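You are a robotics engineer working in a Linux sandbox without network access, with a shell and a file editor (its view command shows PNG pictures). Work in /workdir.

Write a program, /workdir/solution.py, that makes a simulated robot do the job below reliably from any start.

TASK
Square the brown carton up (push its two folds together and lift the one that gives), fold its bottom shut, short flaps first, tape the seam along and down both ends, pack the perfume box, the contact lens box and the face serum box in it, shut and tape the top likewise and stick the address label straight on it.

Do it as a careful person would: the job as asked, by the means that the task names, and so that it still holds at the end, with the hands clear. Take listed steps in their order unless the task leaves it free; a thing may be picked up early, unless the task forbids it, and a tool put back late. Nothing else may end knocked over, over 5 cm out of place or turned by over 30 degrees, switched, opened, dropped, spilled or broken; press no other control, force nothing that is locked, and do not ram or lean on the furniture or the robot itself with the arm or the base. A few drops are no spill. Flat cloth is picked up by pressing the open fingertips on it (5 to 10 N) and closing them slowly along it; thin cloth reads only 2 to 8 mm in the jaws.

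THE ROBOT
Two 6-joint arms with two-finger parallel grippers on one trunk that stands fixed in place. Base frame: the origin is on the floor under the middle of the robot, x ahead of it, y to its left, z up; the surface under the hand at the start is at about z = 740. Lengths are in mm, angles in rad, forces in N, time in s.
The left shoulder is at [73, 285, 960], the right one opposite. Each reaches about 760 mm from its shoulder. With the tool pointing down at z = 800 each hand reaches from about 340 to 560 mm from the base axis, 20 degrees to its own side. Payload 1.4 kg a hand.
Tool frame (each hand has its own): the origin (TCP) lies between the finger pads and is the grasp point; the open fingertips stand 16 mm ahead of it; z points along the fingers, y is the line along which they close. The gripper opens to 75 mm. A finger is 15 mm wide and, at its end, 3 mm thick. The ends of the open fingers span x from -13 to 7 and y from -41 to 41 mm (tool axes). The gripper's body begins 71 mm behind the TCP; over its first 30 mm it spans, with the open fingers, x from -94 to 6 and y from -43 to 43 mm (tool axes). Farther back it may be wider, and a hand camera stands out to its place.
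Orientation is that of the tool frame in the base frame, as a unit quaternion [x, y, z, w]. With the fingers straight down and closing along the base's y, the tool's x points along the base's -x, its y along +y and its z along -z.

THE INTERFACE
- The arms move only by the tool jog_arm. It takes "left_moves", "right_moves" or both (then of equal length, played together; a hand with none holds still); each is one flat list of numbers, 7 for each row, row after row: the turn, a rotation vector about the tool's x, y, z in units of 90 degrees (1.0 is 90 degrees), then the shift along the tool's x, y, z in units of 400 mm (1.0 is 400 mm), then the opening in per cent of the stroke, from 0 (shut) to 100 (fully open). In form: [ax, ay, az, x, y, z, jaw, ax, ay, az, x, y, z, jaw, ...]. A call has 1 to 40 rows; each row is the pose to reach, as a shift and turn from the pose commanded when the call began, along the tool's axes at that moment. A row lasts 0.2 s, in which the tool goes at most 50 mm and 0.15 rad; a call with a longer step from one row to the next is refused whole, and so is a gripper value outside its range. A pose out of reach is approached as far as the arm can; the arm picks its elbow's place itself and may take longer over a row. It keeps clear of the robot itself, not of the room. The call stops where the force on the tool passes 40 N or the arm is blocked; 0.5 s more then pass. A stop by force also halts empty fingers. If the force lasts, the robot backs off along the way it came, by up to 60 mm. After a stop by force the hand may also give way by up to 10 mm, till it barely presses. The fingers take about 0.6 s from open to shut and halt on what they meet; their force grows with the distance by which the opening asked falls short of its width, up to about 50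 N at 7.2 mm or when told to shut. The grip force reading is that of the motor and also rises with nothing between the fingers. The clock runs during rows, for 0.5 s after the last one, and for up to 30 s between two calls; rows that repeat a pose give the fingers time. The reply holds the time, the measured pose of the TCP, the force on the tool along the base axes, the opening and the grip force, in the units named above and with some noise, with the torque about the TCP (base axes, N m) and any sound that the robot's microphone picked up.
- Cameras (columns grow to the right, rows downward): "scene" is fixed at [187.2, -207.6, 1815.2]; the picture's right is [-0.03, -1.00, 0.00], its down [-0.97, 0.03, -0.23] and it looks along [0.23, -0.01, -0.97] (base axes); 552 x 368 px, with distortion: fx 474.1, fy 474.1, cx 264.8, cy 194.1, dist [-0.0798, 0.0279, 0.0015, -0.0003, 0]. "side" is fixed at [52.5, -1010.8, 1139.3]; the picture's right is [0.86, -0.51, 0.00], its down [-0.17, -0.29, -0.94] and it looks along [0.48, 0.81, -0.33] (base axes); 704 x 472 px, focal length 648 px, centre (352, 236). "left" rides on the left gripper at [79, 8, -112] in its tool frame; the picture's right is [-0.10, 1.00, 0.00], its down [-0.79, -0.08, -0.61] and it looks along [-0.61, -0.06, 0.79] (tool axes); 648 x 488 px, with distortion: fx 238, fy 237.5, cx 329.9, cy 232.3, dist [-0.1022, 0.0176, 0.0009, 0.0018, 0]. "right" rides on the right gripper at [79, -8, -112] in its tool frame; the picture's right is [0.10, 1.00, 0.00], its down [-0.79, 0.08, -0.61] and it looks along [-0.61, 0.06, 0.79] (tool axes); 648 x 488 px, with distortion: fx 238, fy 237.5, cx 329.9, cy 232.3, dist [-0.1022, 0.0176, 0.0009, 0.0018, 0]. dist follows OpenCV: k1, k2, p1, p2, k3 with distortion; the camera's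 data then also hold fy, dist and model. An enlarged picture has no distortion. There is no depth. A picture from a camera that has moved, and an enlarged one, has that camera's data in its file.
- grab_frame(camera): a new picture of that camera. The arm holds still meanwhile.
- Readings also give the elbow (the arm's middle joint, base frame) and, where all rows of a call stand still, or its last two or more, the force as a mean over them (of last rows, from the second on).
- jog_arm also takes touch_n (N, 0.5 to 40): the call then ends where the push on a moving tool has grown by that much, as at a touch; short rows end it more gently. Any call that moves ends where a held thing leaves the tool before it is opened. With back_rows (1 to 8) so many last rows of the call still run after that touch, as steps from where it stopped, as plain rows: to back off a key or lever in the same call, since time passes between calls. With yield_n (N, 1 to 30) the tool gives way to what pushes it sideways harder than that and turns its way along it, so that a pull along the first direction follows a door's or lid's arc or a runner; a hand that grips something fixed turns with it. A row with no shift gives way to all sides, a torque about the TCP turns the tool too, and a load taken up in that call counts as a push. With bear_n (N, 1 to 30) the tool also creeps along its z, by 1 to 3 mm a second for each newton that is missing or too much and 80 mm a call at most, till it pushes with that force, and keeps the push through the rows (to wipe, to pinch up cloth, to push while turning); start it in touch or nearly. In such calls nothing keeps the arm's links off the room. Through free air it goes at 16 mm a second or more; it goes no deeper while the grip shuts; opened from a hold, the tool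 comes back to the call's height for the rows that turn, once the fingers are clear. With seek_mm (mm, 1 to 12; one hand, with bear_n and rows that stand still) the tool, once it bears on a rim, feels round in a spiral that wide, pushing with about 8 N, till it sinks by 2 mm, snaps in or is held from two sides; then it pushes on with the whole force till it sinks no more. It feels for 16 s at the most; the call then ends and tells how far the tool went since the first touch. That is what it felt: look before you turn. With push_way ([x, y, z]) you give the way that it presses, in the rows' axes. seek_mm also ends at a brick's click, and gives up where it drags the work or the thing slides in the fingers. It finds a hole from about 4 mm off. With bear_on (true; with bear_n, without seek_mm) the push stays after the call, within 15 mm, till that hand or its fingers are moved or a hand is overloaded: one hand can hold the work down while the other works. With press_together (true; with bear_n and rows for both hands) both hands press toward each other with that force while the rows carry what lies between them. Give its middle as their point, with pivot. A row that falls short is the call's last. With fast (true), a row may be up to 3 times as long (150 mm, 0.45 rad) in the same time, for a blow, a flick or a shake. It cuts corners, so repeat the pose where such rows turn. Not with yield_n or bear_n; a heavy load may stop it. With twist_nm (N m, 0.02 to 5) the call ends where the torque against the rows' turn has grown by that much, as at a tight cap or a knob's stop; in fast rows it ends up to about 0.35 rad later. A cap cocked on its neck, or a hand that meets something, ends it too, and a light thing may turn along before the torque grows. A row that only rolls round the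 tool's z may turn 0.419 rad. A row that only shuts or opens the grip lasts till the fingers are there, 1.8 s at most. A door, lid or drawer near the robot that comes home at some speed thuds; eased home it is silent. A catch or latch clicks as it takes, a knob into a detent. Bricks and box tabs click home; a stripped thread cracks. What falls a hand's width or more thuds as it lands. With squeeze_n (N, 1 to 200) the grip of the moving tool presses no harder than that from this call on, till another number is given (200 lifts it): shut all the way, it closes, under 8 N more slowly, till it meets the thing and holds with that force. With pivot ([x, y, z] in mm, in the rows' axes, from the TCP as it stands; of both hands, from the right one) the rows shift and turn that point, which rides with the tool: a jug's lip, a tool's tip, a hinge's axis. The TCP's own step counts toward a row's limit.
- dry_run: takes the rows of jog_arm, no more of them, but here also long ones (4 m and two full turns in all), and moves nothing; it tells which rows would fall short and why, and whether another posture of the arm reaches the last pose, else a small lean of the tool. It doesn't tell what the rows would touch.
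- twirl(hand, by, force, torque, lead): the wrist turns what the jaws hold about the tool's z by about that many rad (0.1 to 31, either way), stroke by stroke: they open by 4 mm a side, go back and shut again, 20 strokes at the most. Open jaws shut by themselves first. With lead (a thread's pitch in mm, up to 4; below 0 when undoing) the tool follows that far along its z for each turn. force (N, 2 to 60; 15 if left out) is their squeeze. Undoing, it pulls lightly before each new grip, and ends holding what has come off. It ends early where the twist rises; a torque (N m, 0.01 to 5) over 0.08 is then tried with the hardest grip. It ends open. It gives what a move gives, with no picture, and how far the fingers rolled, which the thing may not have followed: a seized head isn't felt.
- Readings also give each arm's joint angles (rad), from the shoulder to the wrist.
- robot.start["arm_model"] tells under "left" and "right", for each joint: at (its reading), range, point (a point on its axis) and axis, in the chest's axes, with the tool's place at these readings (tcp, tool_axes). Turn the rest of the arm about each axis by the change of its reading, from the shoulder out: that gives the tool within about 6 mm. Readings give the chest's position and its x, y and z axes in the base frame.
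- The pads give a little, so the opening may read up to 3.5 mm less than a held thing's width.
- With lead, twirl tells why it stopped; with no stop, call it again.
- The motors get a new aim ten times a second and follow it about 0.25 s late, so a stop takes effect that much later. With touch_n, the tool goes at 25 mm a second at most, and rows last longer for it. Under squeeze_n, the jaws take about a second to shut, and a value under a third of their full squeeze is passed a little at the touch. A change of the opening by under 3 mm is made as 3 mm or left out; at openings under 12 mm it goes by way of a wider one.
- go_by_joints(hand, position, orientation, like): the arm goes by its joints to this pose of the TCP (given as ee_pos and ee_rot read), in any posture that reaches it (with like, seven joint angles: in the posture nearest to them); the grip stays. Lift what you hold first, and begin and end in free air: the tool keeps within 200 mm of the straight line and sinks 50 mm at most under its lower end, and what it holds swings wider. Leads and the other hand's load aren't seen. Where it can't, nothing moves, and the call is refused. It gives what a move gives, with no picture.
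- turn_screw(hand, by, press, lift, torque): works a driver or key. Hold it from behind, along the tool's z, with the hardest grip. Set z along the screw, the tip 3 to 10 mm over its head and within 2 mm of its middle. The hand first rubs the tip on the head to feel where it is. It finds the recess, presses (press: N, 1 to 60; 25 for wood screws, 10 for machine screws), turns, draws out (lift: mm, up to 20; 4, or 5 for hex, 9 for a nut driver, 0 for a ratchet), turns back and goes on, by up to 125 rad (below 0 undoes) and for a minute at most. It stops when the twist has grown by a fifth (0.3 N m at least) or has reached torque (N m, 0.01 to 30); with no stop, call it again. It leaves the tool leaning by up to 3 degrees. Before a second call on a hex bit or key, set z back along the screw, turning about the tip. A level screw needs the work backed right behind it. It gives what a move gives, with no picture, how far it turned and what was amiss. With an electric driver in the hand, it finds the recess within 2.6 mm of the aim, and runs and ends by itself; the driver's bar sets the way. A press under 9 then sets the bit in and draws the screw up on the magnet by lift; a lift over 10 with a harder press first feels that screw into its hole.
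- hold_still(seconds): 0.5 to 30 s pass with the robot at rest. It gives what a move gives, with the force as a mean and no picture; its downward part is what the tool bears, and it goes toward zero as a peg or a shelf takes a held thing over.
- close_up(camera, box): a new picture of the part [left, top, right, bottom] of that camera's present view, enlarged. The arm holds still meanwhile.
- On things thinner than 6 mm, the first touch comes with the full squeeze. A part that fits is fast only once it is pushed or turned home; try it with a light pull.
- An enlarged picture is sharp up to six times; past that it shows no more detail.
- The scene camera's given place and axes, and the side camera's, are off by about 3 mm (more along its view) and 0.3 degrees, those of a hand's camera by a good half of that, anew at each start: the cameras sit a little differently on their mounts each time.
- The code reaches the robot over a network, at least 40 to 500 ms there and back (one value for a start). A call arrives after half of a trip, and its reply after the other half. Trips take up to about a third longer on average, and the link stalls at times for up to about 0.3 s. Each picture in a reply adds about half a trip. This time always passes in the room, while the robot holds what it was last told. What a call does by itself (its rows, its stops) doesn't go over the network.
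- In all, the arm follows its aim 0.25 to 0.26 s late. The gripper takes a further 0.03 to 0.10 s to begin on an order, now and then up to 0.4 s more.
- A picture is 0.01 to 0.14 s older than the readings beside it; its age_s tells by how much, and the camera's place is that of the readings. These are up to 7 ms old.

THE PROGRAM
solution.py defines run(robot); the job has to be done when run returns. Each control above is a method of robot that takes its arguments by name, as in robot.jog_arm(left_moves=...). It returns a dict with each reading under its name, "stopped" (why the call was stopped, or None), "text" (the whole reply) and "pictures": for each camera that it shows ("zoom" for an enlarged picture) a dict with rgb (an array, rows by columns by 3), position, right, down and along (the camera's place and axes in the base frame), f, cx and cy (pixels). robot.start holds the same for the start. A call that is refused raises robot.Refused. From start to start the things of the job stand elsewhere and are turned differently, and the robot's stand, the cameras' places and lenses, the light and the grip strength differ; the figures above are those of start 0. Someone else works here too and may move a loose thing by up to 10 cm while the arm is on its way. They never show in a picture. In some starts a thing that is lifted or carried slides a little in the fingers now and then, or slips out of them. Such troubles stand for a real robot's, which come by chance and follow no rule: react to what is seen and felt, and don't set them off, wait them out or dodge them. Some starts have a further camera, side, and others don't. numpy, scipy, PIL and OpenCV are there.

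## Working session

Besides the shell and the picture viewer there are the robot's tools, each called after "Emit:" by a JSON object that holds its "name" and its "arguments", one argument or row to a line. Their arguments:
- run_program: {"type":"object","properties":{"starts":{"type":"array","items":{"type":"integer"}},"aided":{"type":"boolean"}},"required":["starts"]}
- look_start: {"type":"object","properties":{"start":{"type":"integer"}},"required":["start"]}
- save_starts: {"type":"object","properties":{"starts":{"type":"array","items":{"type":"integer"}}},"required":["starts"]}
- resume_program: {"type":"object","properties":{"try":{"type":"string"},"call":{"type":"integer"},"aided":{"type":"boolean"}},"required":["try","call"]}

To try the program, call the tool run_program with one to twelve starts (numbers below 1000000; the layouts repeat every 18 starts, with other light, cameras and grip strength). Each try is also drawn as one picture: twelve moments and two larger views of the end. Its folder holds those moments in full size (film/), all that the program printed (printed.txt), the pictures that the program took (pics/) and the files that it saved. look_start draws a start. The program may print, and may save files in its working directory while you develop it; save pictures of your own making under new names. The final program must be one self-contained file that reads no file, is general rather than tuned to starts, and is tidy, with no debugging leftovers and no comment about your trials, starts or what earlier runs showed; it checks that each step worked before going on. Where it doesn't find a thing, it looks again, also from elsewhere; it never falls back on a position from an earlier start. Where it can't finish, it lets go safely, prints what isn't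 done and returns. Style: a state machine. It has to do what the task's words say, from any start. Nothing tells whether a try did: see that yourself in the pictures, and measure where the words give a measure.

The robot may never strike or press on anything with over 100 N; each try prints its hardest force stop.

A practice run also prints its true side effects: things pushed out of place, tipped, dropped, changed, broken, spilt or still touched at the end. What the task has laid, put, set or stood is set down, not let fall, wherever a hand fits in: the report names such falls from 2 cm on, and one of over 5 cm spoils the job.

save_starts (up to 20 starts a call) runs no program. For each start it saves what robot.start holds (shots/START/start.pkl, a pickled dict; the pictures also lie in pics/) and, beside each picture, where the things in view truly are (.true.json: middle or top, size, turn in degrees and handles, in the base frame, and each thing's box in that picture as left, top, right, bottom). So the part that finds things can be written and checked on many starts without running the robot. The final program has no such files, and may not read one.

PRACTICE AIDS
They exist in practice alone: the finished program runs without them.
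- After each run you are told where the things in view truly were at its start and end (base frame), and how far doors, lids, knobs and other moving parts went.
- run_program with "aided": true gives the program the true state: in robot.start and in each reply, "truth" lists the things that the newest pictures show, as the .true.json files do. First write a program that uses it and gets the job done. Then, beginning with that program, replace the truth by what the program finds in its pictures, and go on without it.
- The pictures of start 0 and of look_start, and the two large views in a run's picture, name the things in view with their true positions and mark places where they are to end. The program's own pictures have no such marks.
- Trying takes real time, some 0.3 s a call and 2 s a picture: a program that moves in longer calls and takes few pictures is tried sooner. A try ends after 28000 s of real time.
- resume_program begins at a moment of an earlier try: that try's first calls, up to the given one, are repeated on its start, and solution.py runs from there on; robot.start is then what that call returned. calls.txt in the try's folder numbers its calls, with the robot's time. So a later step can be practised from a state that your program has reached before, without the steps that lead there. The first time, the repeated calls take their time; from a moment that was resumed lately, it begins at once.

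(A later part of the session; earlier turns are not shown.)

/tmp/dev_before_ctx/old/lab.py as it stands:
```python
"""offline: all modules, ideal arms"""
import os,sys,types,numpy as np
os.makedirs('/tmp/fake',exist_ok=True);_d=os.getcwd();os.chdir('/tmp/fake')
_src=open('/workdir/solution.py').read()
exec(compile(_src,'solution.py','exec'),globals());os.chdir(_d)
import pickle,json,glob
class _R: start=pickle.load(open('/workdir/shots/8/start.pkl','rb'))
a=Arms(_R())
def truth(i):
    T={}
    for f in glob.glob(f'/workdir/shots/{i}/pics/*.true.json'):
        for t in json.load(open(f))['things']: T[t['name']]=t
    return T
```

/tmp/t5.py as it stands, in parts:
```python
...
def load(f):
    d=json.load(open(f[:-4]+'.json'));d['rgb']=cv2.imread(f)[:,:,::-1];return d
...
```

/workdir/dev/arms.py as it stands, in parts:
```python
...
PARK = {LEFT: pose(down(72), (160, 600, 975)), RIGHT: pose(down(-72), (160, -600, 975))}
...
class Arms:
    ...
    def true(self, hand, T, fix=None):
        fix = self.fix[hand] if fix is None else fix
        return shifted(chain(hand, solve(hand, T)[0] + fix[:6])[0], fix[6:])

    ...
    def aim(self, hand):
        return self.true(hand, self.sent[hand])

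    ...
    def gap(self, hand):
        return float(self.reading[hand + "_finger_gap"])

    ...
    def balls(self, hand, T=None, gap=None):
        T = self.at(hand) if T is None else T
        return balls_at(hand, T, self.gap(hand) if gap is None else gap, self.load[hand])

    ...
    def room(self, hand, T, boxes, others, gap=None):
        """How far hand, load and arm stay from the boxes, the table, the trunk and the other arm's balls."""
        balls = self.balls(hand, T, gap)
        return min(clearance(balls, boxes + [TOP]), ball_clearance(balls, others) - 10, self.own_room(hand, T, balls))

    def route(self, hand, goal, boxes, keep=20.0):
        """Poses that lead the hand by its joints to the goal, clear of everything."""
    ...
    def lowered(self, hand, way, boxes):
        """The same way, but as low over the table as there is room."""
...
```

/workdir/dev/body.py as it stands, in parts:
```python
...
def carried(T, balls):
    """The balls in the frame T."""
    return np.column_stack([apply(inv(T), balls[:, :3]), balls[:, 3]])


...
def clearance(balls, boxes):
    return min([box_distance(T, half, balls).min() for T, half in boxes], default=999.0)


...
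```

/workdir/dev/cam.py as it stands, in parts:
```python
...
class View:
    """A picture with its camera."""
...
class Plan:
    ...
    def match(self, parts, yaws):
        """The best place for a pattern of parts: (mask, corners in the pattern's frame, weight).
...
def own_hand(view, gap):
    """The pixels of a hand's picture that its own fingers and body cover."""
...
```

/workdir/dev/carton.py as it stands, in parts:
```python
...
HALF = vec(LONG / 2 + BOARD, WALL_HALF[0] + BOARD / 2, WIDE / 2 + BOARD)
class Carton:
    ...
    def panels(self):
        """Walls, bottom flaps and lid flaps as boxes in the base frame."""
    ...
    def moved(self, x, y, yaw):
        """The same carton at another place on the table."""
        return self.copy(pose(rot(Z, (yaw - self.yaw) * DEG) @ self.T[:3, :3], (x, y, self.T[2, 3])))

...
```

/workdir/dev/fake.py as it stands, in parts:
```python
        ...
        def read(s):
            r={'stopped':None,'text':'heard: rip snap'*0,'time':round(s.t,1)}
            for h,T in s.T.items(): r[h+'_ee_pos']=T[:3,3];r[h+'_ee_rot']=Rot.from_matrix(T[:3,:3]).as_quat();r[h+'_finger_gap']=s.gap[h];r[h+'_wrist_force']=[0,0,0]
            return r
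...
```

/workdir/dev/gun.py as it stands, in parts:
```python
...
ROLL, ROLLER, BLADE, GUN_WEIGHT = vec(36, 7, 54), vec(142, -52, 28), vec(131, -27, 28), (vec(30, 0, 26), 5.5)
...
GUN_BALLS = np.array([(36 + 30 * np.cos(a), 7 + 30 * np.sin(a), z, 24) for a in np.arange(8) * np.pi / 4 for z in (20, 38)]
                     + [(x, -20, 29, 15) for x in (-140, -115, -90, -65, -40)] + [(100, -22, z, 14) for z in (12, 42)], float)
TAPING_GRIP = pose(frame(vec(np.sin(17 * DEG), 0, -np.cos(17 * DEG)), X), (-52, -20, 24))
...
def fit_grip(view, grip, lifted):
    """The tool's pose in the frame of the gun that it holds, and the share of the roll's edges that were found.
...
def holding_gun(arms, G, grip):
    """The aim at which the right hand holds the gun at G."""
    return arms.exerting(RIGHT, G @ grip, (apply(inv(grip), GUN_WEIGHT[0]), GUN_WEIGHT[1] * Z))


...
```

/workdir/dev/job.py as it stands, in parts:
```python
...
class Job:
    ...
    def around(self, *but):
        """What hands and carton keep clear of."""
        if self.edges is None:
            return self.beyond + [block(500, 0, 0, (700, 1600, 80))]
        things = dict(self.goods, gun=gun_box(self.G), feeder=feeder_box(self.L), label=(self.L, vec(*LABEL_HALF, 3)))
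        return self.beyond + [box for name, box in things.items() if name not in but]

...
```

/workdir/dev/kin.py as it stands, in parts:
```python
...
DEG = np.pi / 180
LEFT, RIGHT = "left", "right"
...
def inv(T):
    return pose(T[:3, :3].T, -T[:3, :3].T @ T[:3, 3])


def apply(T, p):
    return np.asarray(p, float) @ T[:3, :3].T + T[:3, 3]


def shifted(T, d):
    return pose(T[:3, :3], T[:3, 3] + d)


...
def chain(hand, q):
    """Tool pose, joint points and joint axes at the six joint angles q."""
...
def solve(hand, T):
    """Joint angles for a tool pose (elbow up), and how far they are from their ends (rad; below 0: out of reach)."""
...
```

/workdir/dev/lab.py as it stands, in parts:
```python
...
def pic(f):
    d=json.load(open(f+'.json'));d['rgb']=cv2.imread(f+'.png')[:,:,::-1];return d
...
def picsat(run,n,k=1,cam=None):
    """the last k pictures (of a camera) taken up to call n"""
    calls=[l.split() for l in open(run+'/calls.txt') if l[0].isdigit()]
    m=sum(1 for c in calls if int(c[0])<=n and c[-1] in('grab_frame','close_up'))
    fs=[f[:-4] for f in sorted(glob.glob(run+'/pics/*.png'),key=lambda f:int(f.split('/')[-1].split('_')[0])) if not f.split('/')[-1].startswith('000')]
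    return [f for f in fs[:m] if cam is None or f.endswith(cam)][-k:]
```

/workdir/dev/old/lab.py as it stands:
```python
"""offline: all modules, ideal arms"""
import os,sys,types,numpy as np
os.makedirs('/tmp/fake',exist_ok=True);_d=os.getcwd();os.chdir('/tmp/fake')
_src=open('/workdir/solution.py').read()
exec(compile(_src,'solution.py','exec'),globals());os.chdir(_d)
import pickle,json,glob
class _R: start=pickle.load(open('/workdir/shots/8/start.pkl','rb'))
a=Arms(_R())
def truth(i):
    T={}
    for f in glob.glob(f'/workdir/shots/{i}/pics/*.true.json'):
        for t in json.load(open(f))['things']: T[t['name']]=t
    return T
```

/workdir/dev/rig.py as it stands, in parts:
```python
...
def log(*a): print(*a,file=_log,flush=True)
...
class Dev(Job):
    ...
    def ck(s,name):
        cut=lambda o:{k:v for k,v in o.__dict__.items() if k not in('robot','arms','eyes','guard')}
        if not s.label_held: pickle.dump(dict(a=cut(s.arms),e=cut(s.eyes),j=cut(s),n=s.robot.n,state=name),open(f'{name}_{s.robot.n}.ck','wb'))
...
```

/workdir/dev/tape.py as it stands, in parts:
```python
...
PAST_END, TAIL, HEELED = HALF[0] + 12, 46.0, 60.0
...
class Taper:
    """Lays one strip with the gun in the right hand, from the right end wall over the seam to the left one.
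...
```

View /tmp/a.png

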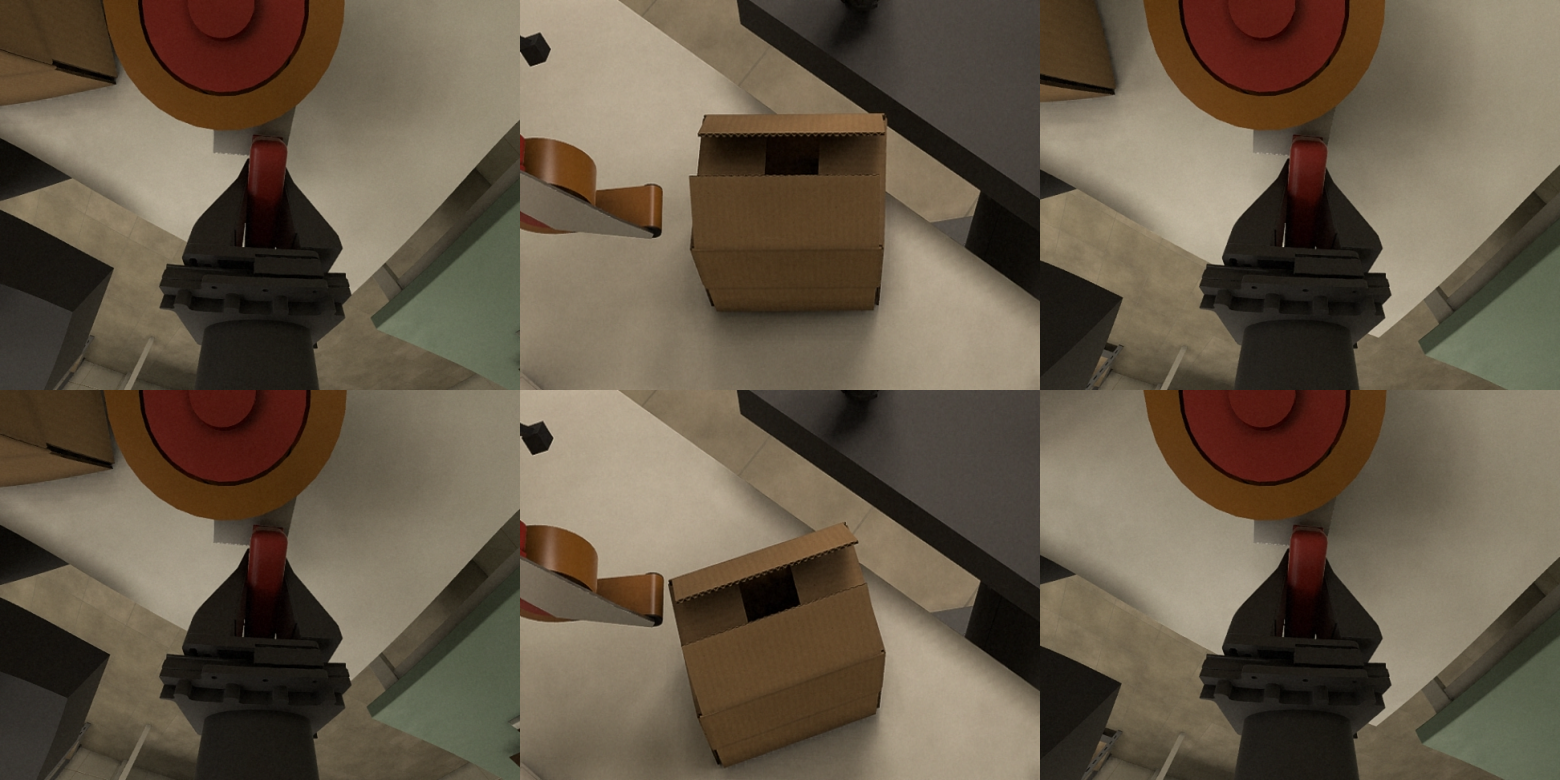

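```bash
cd /workdir && cat dev/body.py dev/rig.py; cat > /tmp/e.py <<'E'
exec(open('dev/lab.py').read())
J=ck('runs/090_start2002/tape_342.ck');A=J.arms
K=J.K.moved(363,-197,39);J.K=K
G=J.G;print(G[:3,3],np.arctan2(G[1,0],G[0,0])/DEG)
grip=TAPING_GRIP
A.load[RIGHT]=carried(grip,GUN_BALLS)
def put(h,T):
    q=A.solve(h,T)[0];R=chain(h,q)[0];A.sent[h]=R;A.reading=dict(A.reading);A.reading[h+'_ee_pos']=R[:3,3];A.reading[h+'_ee_rot']=Rot.from_matrix(R[:3,:3]).as_quat();A.reading[h+'_finger_gap']=22
put(RIGHT,holding_gun(A,shifted(G,90*Z),grip));put(LEFT,PARK[LEFT])
t=Taper(A,None,K,grip,J.around('gun'));boxes=t.boxes+K.panels()
way=A.route(RIGHT,t.aim(-160,-TAIL,-30),boxes,20);low=A.lowered(RIGHT,way,boxes)
nose=np.array([(142,-52,z,12) for z in (6,28,50)]+[(131,-27,28,6)],float)
for T,Lw in zip(way,low):
    print(np.round(apply(T@inv(grip),ROLLER)),round(T[2,3]-Lw[2,3]),'nose',round(clearance(carried(inv(T@inv(grip)),nose),K.panels())),round(clearance(carried(inv(Lw@inv(grip)),nose),K.panels())),'rest',round(A.room(RIGHT,Lw,boxes,A.balls(LEFT))))
E
python3 /tmp/e.py
```

```text
# ---------------------------------------------------------------- shapes and clearance

TABLE = 740.0
TIP = vec(0, 0, 16)
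# Balls (x, y, z, radius) in the tool frame; a finger's y counts from its inner face.
FINGER = np.array([
    (3, 1.5, 14, 2), (-6, 1.5, 14, 2), (2, 3, 0, 4), (-10, 3, 4, 3), (-21, 3, -2, 3), (0, 6, -15, 6), (-17, 5, -16, 6),
    (-34, 4, -16, 4), (-2, 9, -32, 8), (-22, 8, -33, 9), (-48, 5, -31, 5), (-3, 17, -50, 9), (-25, 12, -50, 11),
    (-48, 8, -49, 9), (-66, 5, -43, 6), (-82, 4, -50, 6), (-98, 3, -53, 6)], float)
PALM = np.array(
    [(x, y, -74, 13) for x in (-6, -31, -57, -83) for y in (-31, 0, 31)]
    + [(-44, 0, z, 31) for z in (-95, -118, -142, -166)] + [(-84, 0, -96, 16)]
    + [(x, 0, -122, 8) for x in (-5, 15, 35, 55)] + [(85, 0, -120, 23)], float)
CAMERA_BALL = 2 * len(FINGER) + len(PALM) - 1


def carried(T, balls):
    """The balls in the frame T."""
    return np.column_stack([apply(inv(T), balls[:, :3]), balls[:, 3]])


def hand_balls(gap):
    one = FINGER + vec(0, gap / 2, 0, 0)
    return np.vstack([one, one * vec(1, -1, 1, 1), PALM])


def arm_balls(hand, q):
    _, p, axes = chain(hand, q)
    away = SIDE[hand] * axes[4]
    balls = [np.r_[p[4] + 38 * away, 32], np.r_[p[4] + 66 * away, 37], np.r_[(p[3] + p[4]) / 2 + 30 * away, 32], np.r_[p[3], 42]]
    return np.array(balls + [np.r_[p[2] + s * (p[3] - p[2]), 36 if s else 42] for s in (0, 0.2, 0.4, 0.6, 0.8)])


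def balls_at(hand, T, gap, load=None):
    """The balls of hand, load and arm with the tool at T, in the base frame."""
    b = hand_balls(gap) if load is None else np.vstack([hand_balls(gap), load])
    return np.vstack([np.column_stack([apply(T, b[:, :3]), b[:, 3]]), arm_balls(hand, solve(hand, T)[0])])


def box_distance(T, half, balls):
    d = np.abs((balls[:, :3] - T[:3, 3]) @ T[:3, :3]) - half
    return np.linalg.norm(np.maximum(d, 0), axis=1) + np.minimum(d.max(1), 0) - balls[:, 3]


def clearance(balls, boxes):
    return min([box_distance(T, half, balls).min() for T, half in boxes], default=999.0)


def ball_clearance(a, b):
    return (np.linalg.norm(a[:, None, :3] - b[None, :, :3], axis=2) - a[:, None, 3] - b[None, :, 3]).min()


def own_clearance(hand, T, balls):
    """How far the hand and wrist stay from their own upper arm."""
    _, p, _ = chain(hand, solve(hand, T)[0])
    return ball_clearance(balls[:-5], np.array([np.r_[p[1] + s * (p[2] - p[1]), 36] for s in (0, 0.2, 0.4, 0.6)]))


def block(x, y, yaw, size, foot=TABLE):
    """An upright box as (pose of its middle, half sizes)."""
    return pose(rot(Z, yaw), (x, y, foot + size[2] / 2)), np.array(size, float) / 2

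# ---- development only
import pickle, time, os, glob, sys, types, traceback
np.set_printoptions(precision=1,suppress=True,linewidth=200)
_m=types.ModuleType("sol");sys.modules["sol"]=_m
for _c in(View,Carton): setattr(_m,_c.__name__,_c);_c.__module__="sol"
_log=open('log.txt','w')
def log(*a): print(*a,file=_log,flush=True)
def note(*a): log('  .',*[round(float(x),2 if abs(x)<1.01 else 1) if isinstance(x,(float,np.floating)) else np.array(x) if isinstance(x,tuple) else x for x in a])
class Spy:
    def __init__(s,r): s.r=r;s.n=0;s.start=r.start;s.truth=r.start.get('truth',[]);s.Refused=r.Refused;s.t=0
    def __getattr__(s,k):
        def f(**kw):
            s.n+=1
            r=getattr(s.r,k)(**kw)
            if r.get('truth'): s.truth=r['truth']
            s.t=r.get('time',s.t)
            if k in('jog_arm','hold_still','go_by_joints'):
                for l in r['text'].split('\n'):
                    if l.strip() and not l.startswith(('hardest press','stops so far','left_','right_','time','chest','left joints','right joints')): log(f'  .{l[7:]}' if l.startswith('heard') else f'   TEXT[{s.n}] {l[:200]}')
            return r
        return f
_k=[0]
def keep(view,name):
    _k[0]+=1
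    im=(view.rgb if hasattr(view,'rgb') else view)[:,:,::-1].copy();cv2.putText(im,f'{_k[0]} {name}',(5,22),0,.7,(0,255,255),2)
    cv2.imwrite(f'v{_k[0]:03d}_{name}.png',im)
def describe(K): return f"{K.middle[0]:.0f} {K.middle[1]:.0f} {'L' if K.lying else 'SU'[K.upper==LID]} yaw {K.yaw:.0f} skew {K.skew/DEG:.0f} {np.round(K.flaps[K.upper]/DEG).astype(int)}"
def drawn(v,K):
    im=v.rgb.copy()
    for T,half in K.panels()[4:]:
        for p in v.project(apply(T,RIM[::3]*half)): cv2.circle(im,(int(p[0]+.5),int(p[1]+.5)),1,(0,255,0),-1)
    return im
STATES='find_flat calibrate survey clear_table lay_ready square stand_up fold_shorts fold_longs tape check_tape turn_over pack peel_label stick_label tidy'.split()
class Dev(Job):
    def __init__(s,robot,stop=None,resume=None):
        s.stop,s.first=stop,'find_flat'
        if not resume:
            super().__init__(Spy(robot));s.side=View(robot.start['pictures']['side']) if 'side' in robot.start['pictures'] else None;return
        d=pickle.load(open(glob.glob(f'/workdir/runs/{resume[0]}/*_{resume[1]}.ck')[0],'rb'));r=Spy(robot);r.n=d['n']
        s.__dict__.update(d['j']);g=d['j'].get('gun_places',0);g!=0 and s.__dict__.update(gun_home=g[0] if g else None,gun_taken=None);s.robot=r;s.stop,s.first=stop,d['state']
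        s.arms=Arms.__new__(Arms);s.arms.__dict__.update(d['a']);s.arms.__dict__.setdefault('failures',Counter());s.arms.robot=r;s.arms.guard=s.guard if s.edges is not None else None
        s.eyes=Eyes.__new__(Eyes);s.eyes.__dict__.update(d['e']);s.eyes.__dict__.setdefault('backdrop',np.zeros(s.eyes.lens['scene'].size[::-1],np.float32));s.eyes.white=s.eyes.white['scene'] if isinstance(s.eyes.white,dict) else s.eyes.white;s.eyes.robot=r;s.eyes.arms=s.arms
    def ck(s,name):
        cut=lambda o:{k:v for k,v in o.__dict__.items() if k not in('robot','arms','eyes','guard')}
        if not s.label_held: pickle.dump(dict(a=cut(s.arms),e=cut(s.eyes),j=cut(s),n=s.robot.n,state=name),open(f'{name}_{s.robot.n}.ck','wb'))
    def run(s):
        state=getattr(s,s.first);n=-1
        while state:
            name=state.__name__
            if s.robot.n!=n: s.ck(name);log(f'{name} n={s.robot.n} t={s.robot.t:.0f} cpu={time.process_time():.0f}')
            n=s.robot.n
            if name==s.stop: s.ck(name);return
            try: state=state()
            except (Trouble,s.robot.Refused) as t:
                log('!!',name,t,[f.name for f in traceback.extract_tb(t.__traceback__)][2:],s.robot.n);s.counts['shots']+=1;s.counts['shots']<3 and s.shot('trouble');state=None if s.stop else s.recover(state,t)
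        log('END',s.robot.t,s.undone());s.shot('end')
    def let_go(s,*a):
        try: super().let_go(*a)
        except Exception as t: log('!! let_go',t,[f.name for f in traceback.extract_tb(t.__traceback__)][2:],s.robot.n);raise
    def look_anew(s,state):
        try: return super().look_anew(state)
        except Exception as t: log('!! look_anew',t,[f.name for f in traceback.extract_tb(t.__traceback__)][2:],s.robot.n);raise
    def shot(s,tag):
        p=s.K.middle if s.K else vec(400,-100,760);keep(s.eyes.zoom(p,260),tag)
        if s.side:
            c=s.side.project(p);k=200*s.side.f[0]/np.linalg.norm(s.side.T[:3,3]-p);w,h=s.side.size
            keep(s.robot.close_up(camera='side',box=[int(x) for x in(max(0,c[0]-k*1.5),max(0,c[1]-k),min(w,c[0]+k*1.5),min(h,c[1]+k))])['pictures']['zoom']['rgb'],tag)
    def see(s,*a,**k):
        S=super().see(*a,**k);keep(drawn(S.view,s.K),'see');pickle.dump(((S.view.rgb,S.view.f,S.view.c,S.view.T,S.view.white),s.K),open(f'see{_k[0]:03d}.pkl','wb'))
        T={t['name'].replace('brown carton','c'):t for t in s.robot.truth}
        if T: log('    true',' '.join(sorted(f"{''.join(w[0] for w in k.split()[1:3])}={t['now']:.0f}" for k,t in T.items() if 'now' in t)))
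        return S
SNAP=None
def film(J,cams=('scene',)):
    global SNAP
    def f(hand,tag,M=None):
        a=J.arms;note(tag,a.at(hand)[:3,3],'miss',a.miss(hand),'F',a.force(hand),a.gap(hand))
        for c in cams: keep(J.eyes.zoom(J.K.middle,230) if c=='scene' else J.eyes.look(hand if c=='own' else c),tag)
        if M: versus(J,M)
    SNAP=f;return J
def versus(J,M):
    N=('front','right','back','left');names=['brown carton']+[f'brown carton {n} wall' for n in N[1:]]+[f'brown carton {n} {w} flap' for w in('bottom','top') for n in N]
    T={t['name']:t for t in J.robot.truth}
    log('     ',*[f"{''.join(w[0] for w in k.split()[2:4]) or 'fw'}{np.round(np.array(T[k]['centre'])-b[0][:3,3]).astype(int)}" for b,k in zip(M.panels(),names) if k in T])
[ 423.1 -478.2  740. ] 28.011398127694477
[ 577. -456.  890.] 0 nose 195 195 rest 60
[ 572. -458.  902.] 12 nose 193 193 rest 64
[ 567. -460.  914.] 24 nose 192 192 rest 69
[ 562. -461.  926.] 36 nose 190 189 rest 74
[ 557. -461.  938.] 48 nose 188 187 rest 79
[ 552. -461.  950.] 60 nose 187 183 rest 85
[ 546. -461.  961.] 72 nose 185 180 rest 89
[ 540. -460.  973.] 84 nose 183 175 rest 86
[ 534. -458.  985.] 96 nose 179 171 rest 83
[ 527. -456.  997.] 108 nose 175 165 rest 79
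[ 521. -454. 1009.] 120 nose 171 159 rest 76
[ 521. -441. 1016.] 132 nose 163 149 rest 70
[ 520. -428. 1024.] 144 nose 155 139 rest 65
[ 519. -415. 1031.] 147 nose 147 129 rest 59
[ 517. -403. 1038.] 135 nose 140 118 rest 52
[ 514. -391. 1044.] 123 nose 133 108 rest 46
[ 510. -379. 1050.] 111 nose 127 99 rest 41
[ 506. -368. 1056.] 99 nose 121 94 rest 36
[ 501. -357. 1062.] 87 nose 115 86 rest 34
[ 496. -347. 1067.] 75 nose 110 77 rest 36
[ 490. -337. 1071.] 72 nose 104 68 rest 34
[ 483. -328. 1075.] 60 nose 98 64 rest 36
[ 477. -319. 1078.] 60 nose 94 57 rest 34
[ 470. -311. 1081.] 60 nose 90 50 rest 32
[ 462. -304. 1084.] 57 nose 87 44 rest 32
[ 455. -297. 1086.] 45 nose 85 46 rest 38
[ 447. -290. 1087.] 45 nose 84 43 rest 36
[ 439. -284. 1088.] 42 nose 83 43 rest 35
[ 431. -279. 1088.] 30 nose 83 54 rest 42
[ 423. -274. 1088.] 30 nose 83 54 rest 40
[ 415. -270. 1087.] 30 nose 83 54 rest 39
[ 407. -267. 1085.] 30 nose 83 55 rest 37
[ 400. -264. 1083.] 30 nose 83 55 rest 36
[ 393. -262. 1081.] 30 nose 82 53 rest 36
[ 386. -260. 1078.] 30 nose 79 50 rest 35
[ 379. -259. 1074.] 30 nose 76 46 rest 34
[ 373. -258. 1070.] 30 nose 72 42 rest 33
[ 367. -258. 1066.] 30 nose 68 38 rest 32
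[ 362. -258. 1061.] 30 nose 64 34 rest 31
[ 357. -259. 1056.] 27 nose 59 32 rest 32
[ 353. -260. 1051.] 15 nose 55 40 rest 39
[ 349. -261. 1045.] 15 nose 50 35 rest 38
[ 347. -263. 1039.] 15 nose 45 31 rest 36
[ 345. -265. 1033.] 15 nose 41 27 rest 33
[ 343. -268. 1027.] 12 nose 36 25 rest 33
[ 343. -271. 1020.] 0 nose 31 31 rest 38
[ 343. -273. 1014.] 0 nose 27 27 rest 35
[ 344. -277. 1007.] 0 nose 23 23 rest 32
[ 345. -280. 1001.] 0 nose 18 18 rest 29
[ 348. -283.  994.] 0 nose 14 14 rest 26
[ 351. -287.  988.] 0 nose 10 10 rest 24
[ 355. -290.  981.] 0 nose 5 5 rest 23
[ 360. -294.  975.] 0 nose 0 0 rest 23
[ 365. -297.  969.] 0 nose -5 -5 rest 24
[ 372. -301.  964.] 0 nose -10 -10 rest 27
[ 379. -304.  959.] 0 nose -11 -11 rest 31
[ 387. -307.  954.] 12 nose -6 -11 rest 36
[ 395. -311.  950.] 24 nose -4 -4 rest 43
[ 404. -314.  946.] 36 nose 5 -4 rest 44
[ 410. -315.  939.] 48 nose 10 0 rest 46
[ 416. -315.  933.] 60 nose 14 5 rest 50
[ 422. -316.  927.] 60 nose 13 9 rest 54
[ 429. -316.  921.] 48 nose 14 13 rest 53
[ 435. -316.  915.] 36 nose 17 17 rest 47
[ 441. -316.  909.] 24 nose 20 20 rest 41
[ 447. -316.  903.] 12 nose 23 23 rest 35
[ 452. -315.  897.] 0 nose 27 27 rest 29
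[ 458. -315.  891.] 0 nose 29 29 rest 23
[ 464. -314.  886.] 0 nose 32 32 rest 18
```

```bash
cd /workdir && grep -l "has been moved" runs/0[789]*/log.txt | while read f; do echo $f; grep -A2 '^!!.*has been moved' $f | cut -c1-150; done; for s in 1008 1020; do echo == $s; grep -n -E '^(!!|tape|check_tape|peel|stick|tidy|END)|\. tape|\. grip |\. flat \[.*\] \[|\. pin |TEXT|slant' runs/090_start$s/log.txt | cut -c1-200; done
```

```text
runs/079_start3/log.txt
!! pack the carton has been moved ['put_in', 'travel', 'guard'] 446
  . TROUBLE pack the carton has been moved
  . seen 380 -90 U yaw -32 skew 90 [1 0 0 0] 0.95
runs/083_start42/log.txt
!! pack the carton has been moved ['put_in', 'travel', 'guard'] 487
  . TROUBLE pack the carton has been moved
  . seen 377 -89 U yaw -26 skew 90 [ 2  3 -1 -1] 0.95
runs/085_start38/log.txt
!! tape the carton has been moved ['lay', 'flatten', 'travel', 'guard'] 705
  . TROUBLE tape the carton has been moved
  . seen 355 -111 U yaw 38 skew 90 [42 87 44 87] 0.95
runs/085_start40/log.txt
!! pack the carton has been moved ['put_in', 'travel', 'guard'] 694
  . TROUBLE pack the carton has been moved
  . seen 369 -73 U yaw -21 skew 90 [ 1  2  1 -2] 0.95
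runs/086_start62/log.txt
!! tape the carton has been moved ['lay', 'travel', 'guard'] 272
  . TROUBLE tape the carton has been moved
  . seen 353 -134 S yaw 37 skew 88 [43 87 43 87] 0.94
--
!! tape the carton has been moved ['lay', 'flatten', 'travel', 'guard'] 335
  . TROUBLE tape the carton has been moved
  . seen 356 -137 S yaw 37 skew 89 [43 87 42 87] 0.93
runs/086_start72/log.txt
!! tape the carton has been moved ['lay', 'travel', 'guard'] 886
  . TROUBLE tape the carton has been moved
  . seen 362 -145 U yaw 36 skew 90 [41 87 44 87] 0.93
runs/090_start2002/log.txt
!! tape the carton has been moved ['lay', 'travel', 'guard'] 321
  . TROUBLE tape the carton has been moved
  . seen 348 -195 S yaw 37 skew 88 [45 87 41 87] 0.88
--
!! tape the carton has been moved ['lay', 'travel', 'guard'] 381
  . TROUBLE tape the carton has been moved
  . seen 400 -160 S yaw 57 skew 88 [45 87 42 87] 0.88
== 1008
111:  . grip [ 0.   0.5  0.  -1.4  0.5  2.1]
112:  . flat [-0.7 -2.8 -4.1] [ 1.   7.3 -8.7]
122:  . pin [1.7 0.7 2.4] [ 0.2  1.8 -3.8] [  1.6   0.9 -12.7]
130:check_tape n=457 t=774 cpu=74
132:  . tape 1.0 1.0 1.0
279:  . grip [ 0.  -0.   0.   0.2  0.6  0.9]
280:  . flat [-1.7 -3.2 -2.9] [ 2.1  9.3 -5.8]
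290:  . pin [ 2.  -0.1  1.4] [ 0.7  0.9 -3.1] [  1.    0.7 -13.1]
296:check_tape n=924 t=1648 cpu=189
298:  . tape 1.0 0.0 1.0
299:tape n=939 t=1684 cpu=190
302:  . grip [ 0.   0.   0.   0.7  0.5 -1.3]
303:  . flat [-0.1  0.5 -1.3] [ 0.2  1.7 -5.9]
312:  . pin [ 1.9 -1.   2.1] [ 1.3  0.4 -2.8] [  1.3   1.6 -12.9]
319:check_tape n=1036 t=1810 cpu=195
321:  . tape 1.0 0.5 1.0
322:peel_label n=1051 t=1848 cpu=197
343:stick_label n=1105 t=1945 cpu=204
346:  . slant 0.8
347:tidy n=1144 t=2005 cpu=206
350:tidy n=1168 t=2033 cpu=207
353:tidy n=1192 t=2058 cpu=209
354:END 2057.7 
== 1020
98:  . grip [ 0.  -0.3  0.  -0.8  3.   1.2]
99:  . flat [-0.4  0.  -4.2] [  0.8   5.3 -10.4]
107:  . pin [0.9 0.2 3.8] [ 0.4  1.8 -3.4] [  1.1   0.6 -13.1]
113:check_tape n=418 t=828 cpu=47
115:  . tape 1.0 0.23 1.0
116:tape n=433 t=871 cpu=49
119:  . grip [ 0.  -0.3  0.  -1.8  3.   0.7]
120:  . flat [ 1.5  0.8 -2. ] [ 0.2  0.1 -8.5]
128:  . pin [ 1.5 -0.   3.6] [ 1.7  1.9 -3.6] [ -0.2  -1.2 -14.5]
133:   TEXT[509] right hand out of reach, approached as far as the arm can: row 10 (row 10: the arm would meet the robot's body; short by 4.0 mm and 0.017 rad)
136:check_tape n=527 t=1035 cpu=54
138:  . tape 1.0 0.61 1.0
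249:  . grip [ 0.   0.2  0.  -1.7  3.2  1. ]
250:  . flat [-0.6 -1.7 -3.2] [  1.8   4.8 -10.5]
260:  . pin [1.5 0.8 2.2] [ 0.5  2.  -3.4] [  1.7   1.6 -12.4]
267:check_tape n=916 t=1860 cpu=119
269:  . tape 1.0 0.5 1.0
270:peel_label n=931 t=1902 cpu=121
273:   TEXT[950] stopped in row 1 (left hand): the held thing left the tool; the commanded pose is now the measured one
274:!! peel_label stopped in row 1 (left hand): the held thing left the tool ['peel', 'grip', 'play'] 950
277:peel_label n=958 t=1949 cpu=124
281:stick_label n=977 t=1980 cpu=126
284:  . slant 1.2
285:tidy n=1011 t=2042 cpu=127
288:tidy n=1035 t=2079 cpu=129
289:END 2078.7 
```

```bash
cd /workdir && for s in 1011 1025 2000 2003 2005 2006 2008 2013 2014; do echo == $s; grep -E '^(!!|END)|\. tape |slant|TEXT' runs/090_start$s/log.txt | cut -c1-190; done
```

```text
== 1011
  . tape 1.0 1.0 1.0
  . tape 1.0 1.0 1.0
  . slant 0.81
END 1514.3 
== 1025
  . tape 1.0 1.0 1.0
   TEXT[587] stopped in row 9 (left hand): the held thing left the tool; the commanded pose is now the measured one
!! pack stopped in row 9 (left hand): the held thing left the tool ['put_in', '__init__', 'travel', 'follow', 'play'] 587
!! pack the boxes in the carton leave no room ['put_in'] 724
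   TEXT[883] stopped in row 4 (left hand): the held thing left the tool; the commanded pose is now the measured one
!! fold_longs stopped in row 4 (left hand): the held thing left the tool ['fold_long', 'press_through', 'follow', 'play'] 883
  . tape 1.0 1.0 1.0
  . slant 0.39
END 2047.5 
== 2000
  . tape 1.0 0.89 1.0
!! pack the face serum box isn't where it was ['take', 'pick'] 443
  . tape 1.0 1.0 1.0
  . slant 0.71
END 1635.0 
== 2003
   TEXT[96] left hand out of reach, approached as far as the arm can: row 2 (row 2: the arm would meet the robot's body; short by 3.0 mm and 0.017 rad)
!! lay_ready an arm fell short of its way ['slide', 'follow', 'play'] 96
  . tape 1.0 1.0 1.0
!! pack the boxes in the carton leave no room ['put_in'] 585
   TEXT[897] the left forearm leant on something, up to 6 N
  . tape 1.0 1.0 1.0
  . slant 0.35
END 2024.8 
== 2005
  . tape 1.0 1.0 1.0
   TEXT[826] right hand out of reach, approached as far as the arm can: row 9 (row 9: the arm would meet the robot's body; short by 4.0 mm and 0.017 rad)
  . tape 1.0 1.0 1.0
  . slant 0.36
END 1664.8 
== 2006
  . tape 1.0 1.0 1.0
   TEXT[449] stopped in row 1 (left hand): the force on the tool passed its limit at 40 N (the readings are from after the stop); the commanded pose is now the measured one
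!! pack stopped in row 1 (left hand): the force on the tool passed its limit at 40 N (the readings are from after the stop) ['take', 'pick', 'grip', 'play'] 449
!! pack no room to move the contact lens box ['put_aside'] 568
  . tape 1.0 1.0 1.0
  . slant 0.75
END 1707.0 
== 2008
  . tape 1.0 1.0 1.0
   TEXT[533] stopped in row 6 (left hand): the held thing left the tool; the commanded pose is now the measured one
!! pack stopped in row 6 (left hand): the held thing left the tool ['put_aside', 'take', 'pick', 'move', 'follow', 'play'] 533
  . tape 1.0 1.0 1.0
  . slant 0.5
END 2016.8 
== 2013
!! clear_table the perfume box isn't where it was ['put_aside', 'take', 'pick'] 75
   TEXT[427] the left forearm leant on something, up to 5 N
  . tape 0.9 1.0 1.0
   TEXT[487] stopped in row 7 (left hand): the held thing left the tool; the commanded pose is now the measured one
!! pack stopped in row 7 (left hand): the held thing left the tool ['take', 'pick', 'move', 'follow', 'play'] 487
   TEXT[566] stopped in row 7 (left hand): the held thing left the tool; the commanded pose is now the measured one
!! pack stopped in row 7 (left hand): the held thing left the tool ['put_aside', 'take', 'pick', 'move', 'follow', 'play'] 566
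   TEXT[940] the left forearm leant on something, up to 9 N
   TEXT[942] the left forearm leant on something, up to 5 N
  . tape 1.0 1.0 1.0
  . slant 0.17
END 1670.2 
== 2014
   TEXT[374] right hand out of reach, approached as far as the arm can: row 7 (row 7: the arm would meet the robot's body; short by 3.0 mm and 0.017 rad)
  . tape 1.0 1.0 1.0
   TEXT[553] stopped in row 7 (left hand): the held thing left the tool; the commanded pose is now the measured one
!! pack stopped in row 7 (left hand): the held thing left the tool ['take', 'pick', 'move', 'follow', 'play'] 553
  . tape 1.0 1.0 1.0
  . slant 1.0
END 1967.3 
```

```bash
cd /workdir && ls runs/090_start1008/v*tail* runs/090_start1020/v*tail* runs/090_start2000/v*tail* | tr '\n' ' '; cat > /tmp/e.py <<'E'
import cv2,numpy as np,glob
fs=sorted(glob.glob('runs/090_start1008/v*tail*'))[::2]+sorted(glob.glob('runs/090_start1020/v*tail*'))[::2]
ims=[cv2.imread(f) for f in fs]
ims=[cv2.resize(i[40:340,130:530],(500,375)) for i in ims]
ims=[(255*(i/255.)**0.7).astype(np.uint8) for i in ims]
cv2.imwrite('/tmp/a.png',np.vstack([np.hstack(ims[:3]),np.hstack(ims[3:6])]))
E
python3 /tmp/e.py; sed -n '279,298p' runs/090_start1008/log.txt | cut -c1-150;  sed -n '98,115p;249,269p' runs/090_start1020/log.txt | cut -c1-150
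```

```text
runs/090_start1008/v010_tail.png runs/090_start1008/v011_tail.png runs/090_start1008/v030_tail.png runs/090_start1008/v031_tail.png runs/090_start1008/v033_tail.png runs/090_start1008/v034_tail.png runs/090_start1020/v009_tail.png runs/090_start1020/v010_tail.png runs/090_start1020/v012_tail.png runs/090_start1020/v013_tail.png runs/090_start1020/v027_tail.png runs/090_start1020/v028_tail.png runs/090_start2000/v009_tail.png runs/090_start2000/v010_tail.png runs/090_start2000/v029_tail.png runs/090_start2000/v030_tail.png   . grip [ 0.  -0.   0.   0.2  0.6  0.9]
  . flat [-1.7 -3.2 -2.9] [ 2.1  9.3 -5.8]
  .rip
  .rip
  .rip
  .rip
  .rip, rip
  .rip
  .rip
  .rip
  .rip
  . pin [ 2.  -0.1  1.4] [ 0.7  0.9 -3.1] [  1.    0.7 -13.1]
  .rip
  .rip
  .rip, rip
  .rip
  .snap
check_tape n=924 t=1648 cpu=189
  . seen 382 -169 U yaw 42 skew 90 [90 90 90 90] 0.9
  . tape 1.0 0.0 1.0
  . grip [ 0.  -0.3  0.  -0.8  3.   1.2]
  . flat [-0.4  0.  -4.2] [  0.8   5.3 -10.4]
  .rip
  .rip
  .rip
  .rip
  .rip
  .rip
  .rip
  . pin [0.9 0.2 3.8] [ 0.4  1.8 -3.4] [  1.1   0.6 -13.1]
  .rip
  .rip, rip
  .rip
  .rip
  .snap
check_tape n=418 t=828 cpu=47
  . seen 380 -141 S yaw 43 skew 90 [90 90 90 90] 0.98
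  . tape 1.0 0.23 1.0
  . grip [ 0.   0.2  0.  -1.7  3.2  1. ]
  . flat [-0.6 -1.7 -3.2] [  1.8   4.8 -10.5]
  .rip
  .rip
  .rip
  .rip
  .rip, rip
  .rip
  .rip
  .rip
  .rip
  . pin [1.5 0.8 2.2] [ 0.5  2.  -3.4] [  1.7   1.6 -12.4]
  .rip
  .rip
  .rip, rip
  .rip
  .rip
  .snap
check_tape n=916 t=1860 cpu=119
  . seen 381 -144 U yaw 42 skew 90 [90 90 90 90] 0.98
  . tape 1.0 0.5 1.0
```

View /tmp/a.png

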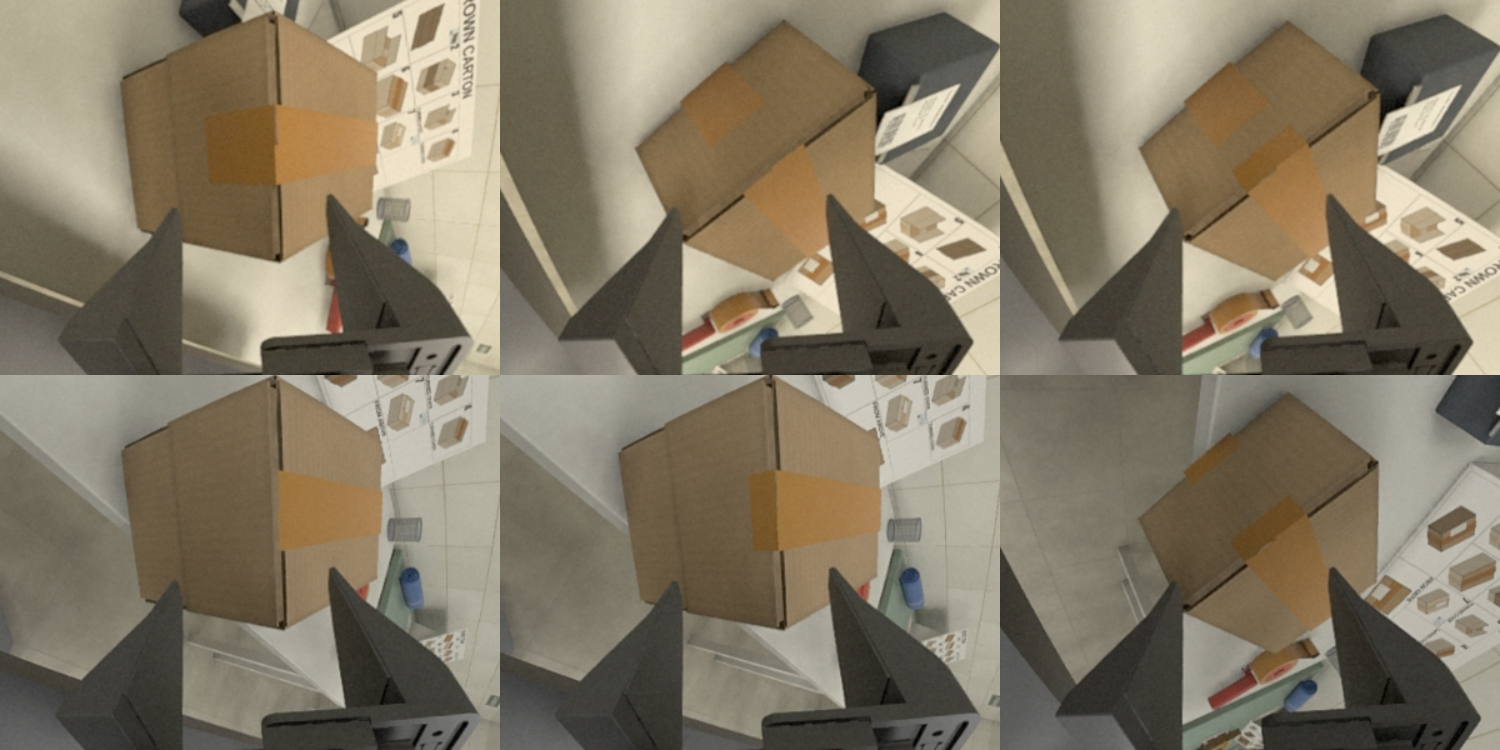

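```bash
cd /workdir && cat > /tmp/roll.py <<'E'
exec(open('dev/lab.py').read())
import re
def strips(run):
    L=open(run+'/log.txt').read().split('\n');out=[]
    st=[(m[1],int(m[2])) for m in map(lambda l:re.match(r'(\w+) n=(\d+)',l),L) if m]
    for (s0,n0),(s1,n1) in zip(st,st[1:]):
        if s1=='check_tape' and s0!='check_tape': out.append((n0,n1))
    return out
def show(run,n0,n1,last=13):
    J=ck(f'{run}/check_tape_{n1}.ck');K=J.K;A=J.arms;grip=J.grip
    d=pickle.load(open(f'{run}/check_tape_{n1}.ck','rb'));mount=d['e']['mount'][RIGHT]
    fs=picsat(run,n1,last,'right');ax=np.column_stack([K.far,K.left,Z])
    for f in fs:
        D=pic(f);raw=View(D,white=np.ones(3)).T@inv(mount);T=A.true(RIGHT,raw);v=View(D,T@mount);v.mount=mount;v.hidden=own_hand(v,22)
        g,sh=fit_grip(v,grip,True);G=T@inv(g)
        w=(apply(G,ROLLER)-K.middle)@ax-HALF[1]*Z;b=(apply(G,BLADE)-K.middle)@ax-HALF[1]*Z
        n=G[:3,0]@ax;beta=np.arctan2(-n[1],-n[2])/DEG
        print(f.split('/')[-1],np.round(w,0),'beta %.0f'%beta,'blade',np.round(b[1:]-(HALF[0],0)),'axis',np.round((G[:3,2]@ax)[1:]/DEG),'%.2f'%sh)
    return fs
if __name__=='__main__':
  for s,k in ((1020,0),(1020,2),(1008,0),(1008,1)):
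    run=f'runs/090_start{s}';print(s,k);show(run,*strips(run)[k])
  print(HALF)
E
python3 /tmp/roll.py
```

```text
1020 0
436_right [ 0. 72. 14.] beta 21 blade [-56.  33.] axis [-0. -1.] 0.47
438_right [-1. 91. 14.] beta 31 blade [-34.  37.] axis [-0. -0.] 0.49
440_right [ -2. 106.  14.] beta 36 blade [-17.  37.] axis [-0.  0.] 0.49
443_right [ -1. 130.  10.] beta 49 blade [14. 36.] axis [-1.  0.] 0.47
445_right [ -0. 130.  -6.] beta 59 blade [18. 21.] axis [-0. -0.] 0.46
447_right [-10. 113.  -9.] beta 61 blade [ 2. 18.] axis [2. 0.] 0.40
449_right [ -8. 113. -27.] beta 61 blade [2. 1.] axis [2. 1.] 0.39
451_right [ -3. 113. -45.] beta 61 blade [  2. -17.] axis [ 1. -0.] 0.33
453_right [ -1. 113. -45.] beta 49 blade [ -3. -19.] axis [1. 0.] 0.41
455_right [  1. 113. -46.] beta 41 blade [ -7. -21.] axis [ 1. -0.] 0.44
457_right [  2. 116. -46.] beta 33 blade [ -7. -23.] axis [1. 0.] 0.42
459_right [  2. 163. -46.] beta 30 blade [ 38. -24.] axis [0. 1.] 0.39
461_right [  3. 163.  61.] beta 20 blade [35. 79.] axis [0. 0.] 0.41
1020 2
949_right [ 1. 73. 15.] beta 21 blade [-56.  34.] axis [-0. -1.] 0.45
951_right [-2. 91. 15.] beta 31 blade [-33.  38.] axis [ 0. -0.] 0.47
953_right [ -0. 105.  15.] beta 36 blade [-18.  39.] axis [-0. -1.] 0.43
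955_right [ -2. 130.  11.] beta 49 blade [14. 37.] axis [-0. -0.] 0.37
957_right [  1. 130.  -6.] beta 59 blade [18. 22.] axis [-1. -0.] 0.26
959_right [ -5. 115.  -9.] beta 61 blade [ 4. 18.] axis [ 0. -0.] 0.25
961_right [ -4. 115. -26.] beta 61 blade [4. 1.] axis [1. 0.] 0.25
963_right [ -5. 115. -45.] beta 60 blade [  4. -18.] axis [2. 0.] 0.23
965_right [ -5. 115. -45.] beta 49 blade [ -2. -19.] axis [2. 1.] 0.28
967_right [ -1. 114. -45.] beta 41 blade [ -6. -20.] axis [1. 0.] 0.36
969_right [ -2. 117. -44.] beta 33 blade [ -6. -21.] axis [1. 1.] 0.40
971_right [  2. 162. -46.] beta 30 blade [ 38. -23.] axis [-0.  0.] 0.34
973_right [  1. 162.  60.] beta 20 blade [34. 79.] axis [0. 0.] 0.38
1008 0
477_right [ 0. 49. 13.] beta 12 blade [-81.  29.] axis [-0.  0.] 0.52
479_right [ 1. 73. 13.] beta 21 blade [-55.  33.] axis [-0. -1.] 0.52
481_right [-2. 93. 13.] beta 31 blade [-31.  35.] axis [-1.  0.] 0.52
483_right [  1. 104.  14.] beta 36 blade [-19.  38.] axis [-0. -1.] 0.52
485_right [ -2. 131.  10.] beta 49 blade [14. 36.] axis [-0.  0.] 0.52
487_right [  1. 130.  -6.] beta 59 blade [18. 21.] axis [-1. -0.] 0.52
489_right [ -7. 117. -10.] beta 60 blade [ 6. 17.] axis [ 1. -0.] 0.51
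491_right [ -5. 117. -28.] beta 60 blade [ 6. -1.] axis [ 1. -0.] 0.48
493_right [ -3. 117. -47.] beta 60 blade [  5. -20.] axis [ 2. -0.] 0.48
495_right [  3. 118. -46.] beta 48 blade [  1. -20.] axis [ 1. -1.] 0.52
497_right [  1. 118. -46.] beta 40 blade [ -2. -22.] axis [ 1. -0.] 0.52
499_right [  2. 163. -45.] beta 30 blade [ 38. -23.] axis [ 0. -0.] 0.52
501_right [  1. 164.  62.] beta 20 blade [36. 80.] axis [ 1. -0.] 0.52
1008 1
956_right [-0. 73. 14.] beta 21 blade [-55.  33.] axis [-0. -1.] 0.52
958_right [-3. 92. 14.] beta 31 blade [-32.  36.] axis [-0.  0.] 0.53
960_right [ -1. 107.  13.] beta 35 blade [-16.  37.] axis [-1. -0.] 0.50
962_right [ -2. 131.  10.] beta 49 blade [15. 36.] axis [-0. -0.] 0.53
964_right [ -2. 130.  -7.] beta 59 blade [18. 20.] axis [0. 0.] 0.46
966_right [ -9. 112.  -7.] beta 62 blade [ 1. 20.] axis [2. 0.] 0.44
968_right [ -8. 112. -27.] beta 61 blade [1. 1.] axis [2. 0.] 0.45
970_right [ -5. 113. -44.] beta 61 blade [  2. -17.] axis [2. 0.] 0.42
972_right [ -1. 113. -45.] beta 49 blade [ -4. -19.] axis [1. 0.] 0.50
974_right [ -0. 113. -45.] beta 42 blade [ -7. -20.] axis [1. 0.] 0.53
976_right [  2. 117. -45.] beta 33 blade [ -7. -22.] axis [ 1. -0.] 0.52
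978_right [  3. 164. -46.] beta 30 blade [ 39. -24.] axis [-0.  0.] 0.48
980_right [  5. 164.  61.] beta 20 blade [35. 80.] axis [ 0. -0.] 0.44
[108.6  52.2  78.6]
```

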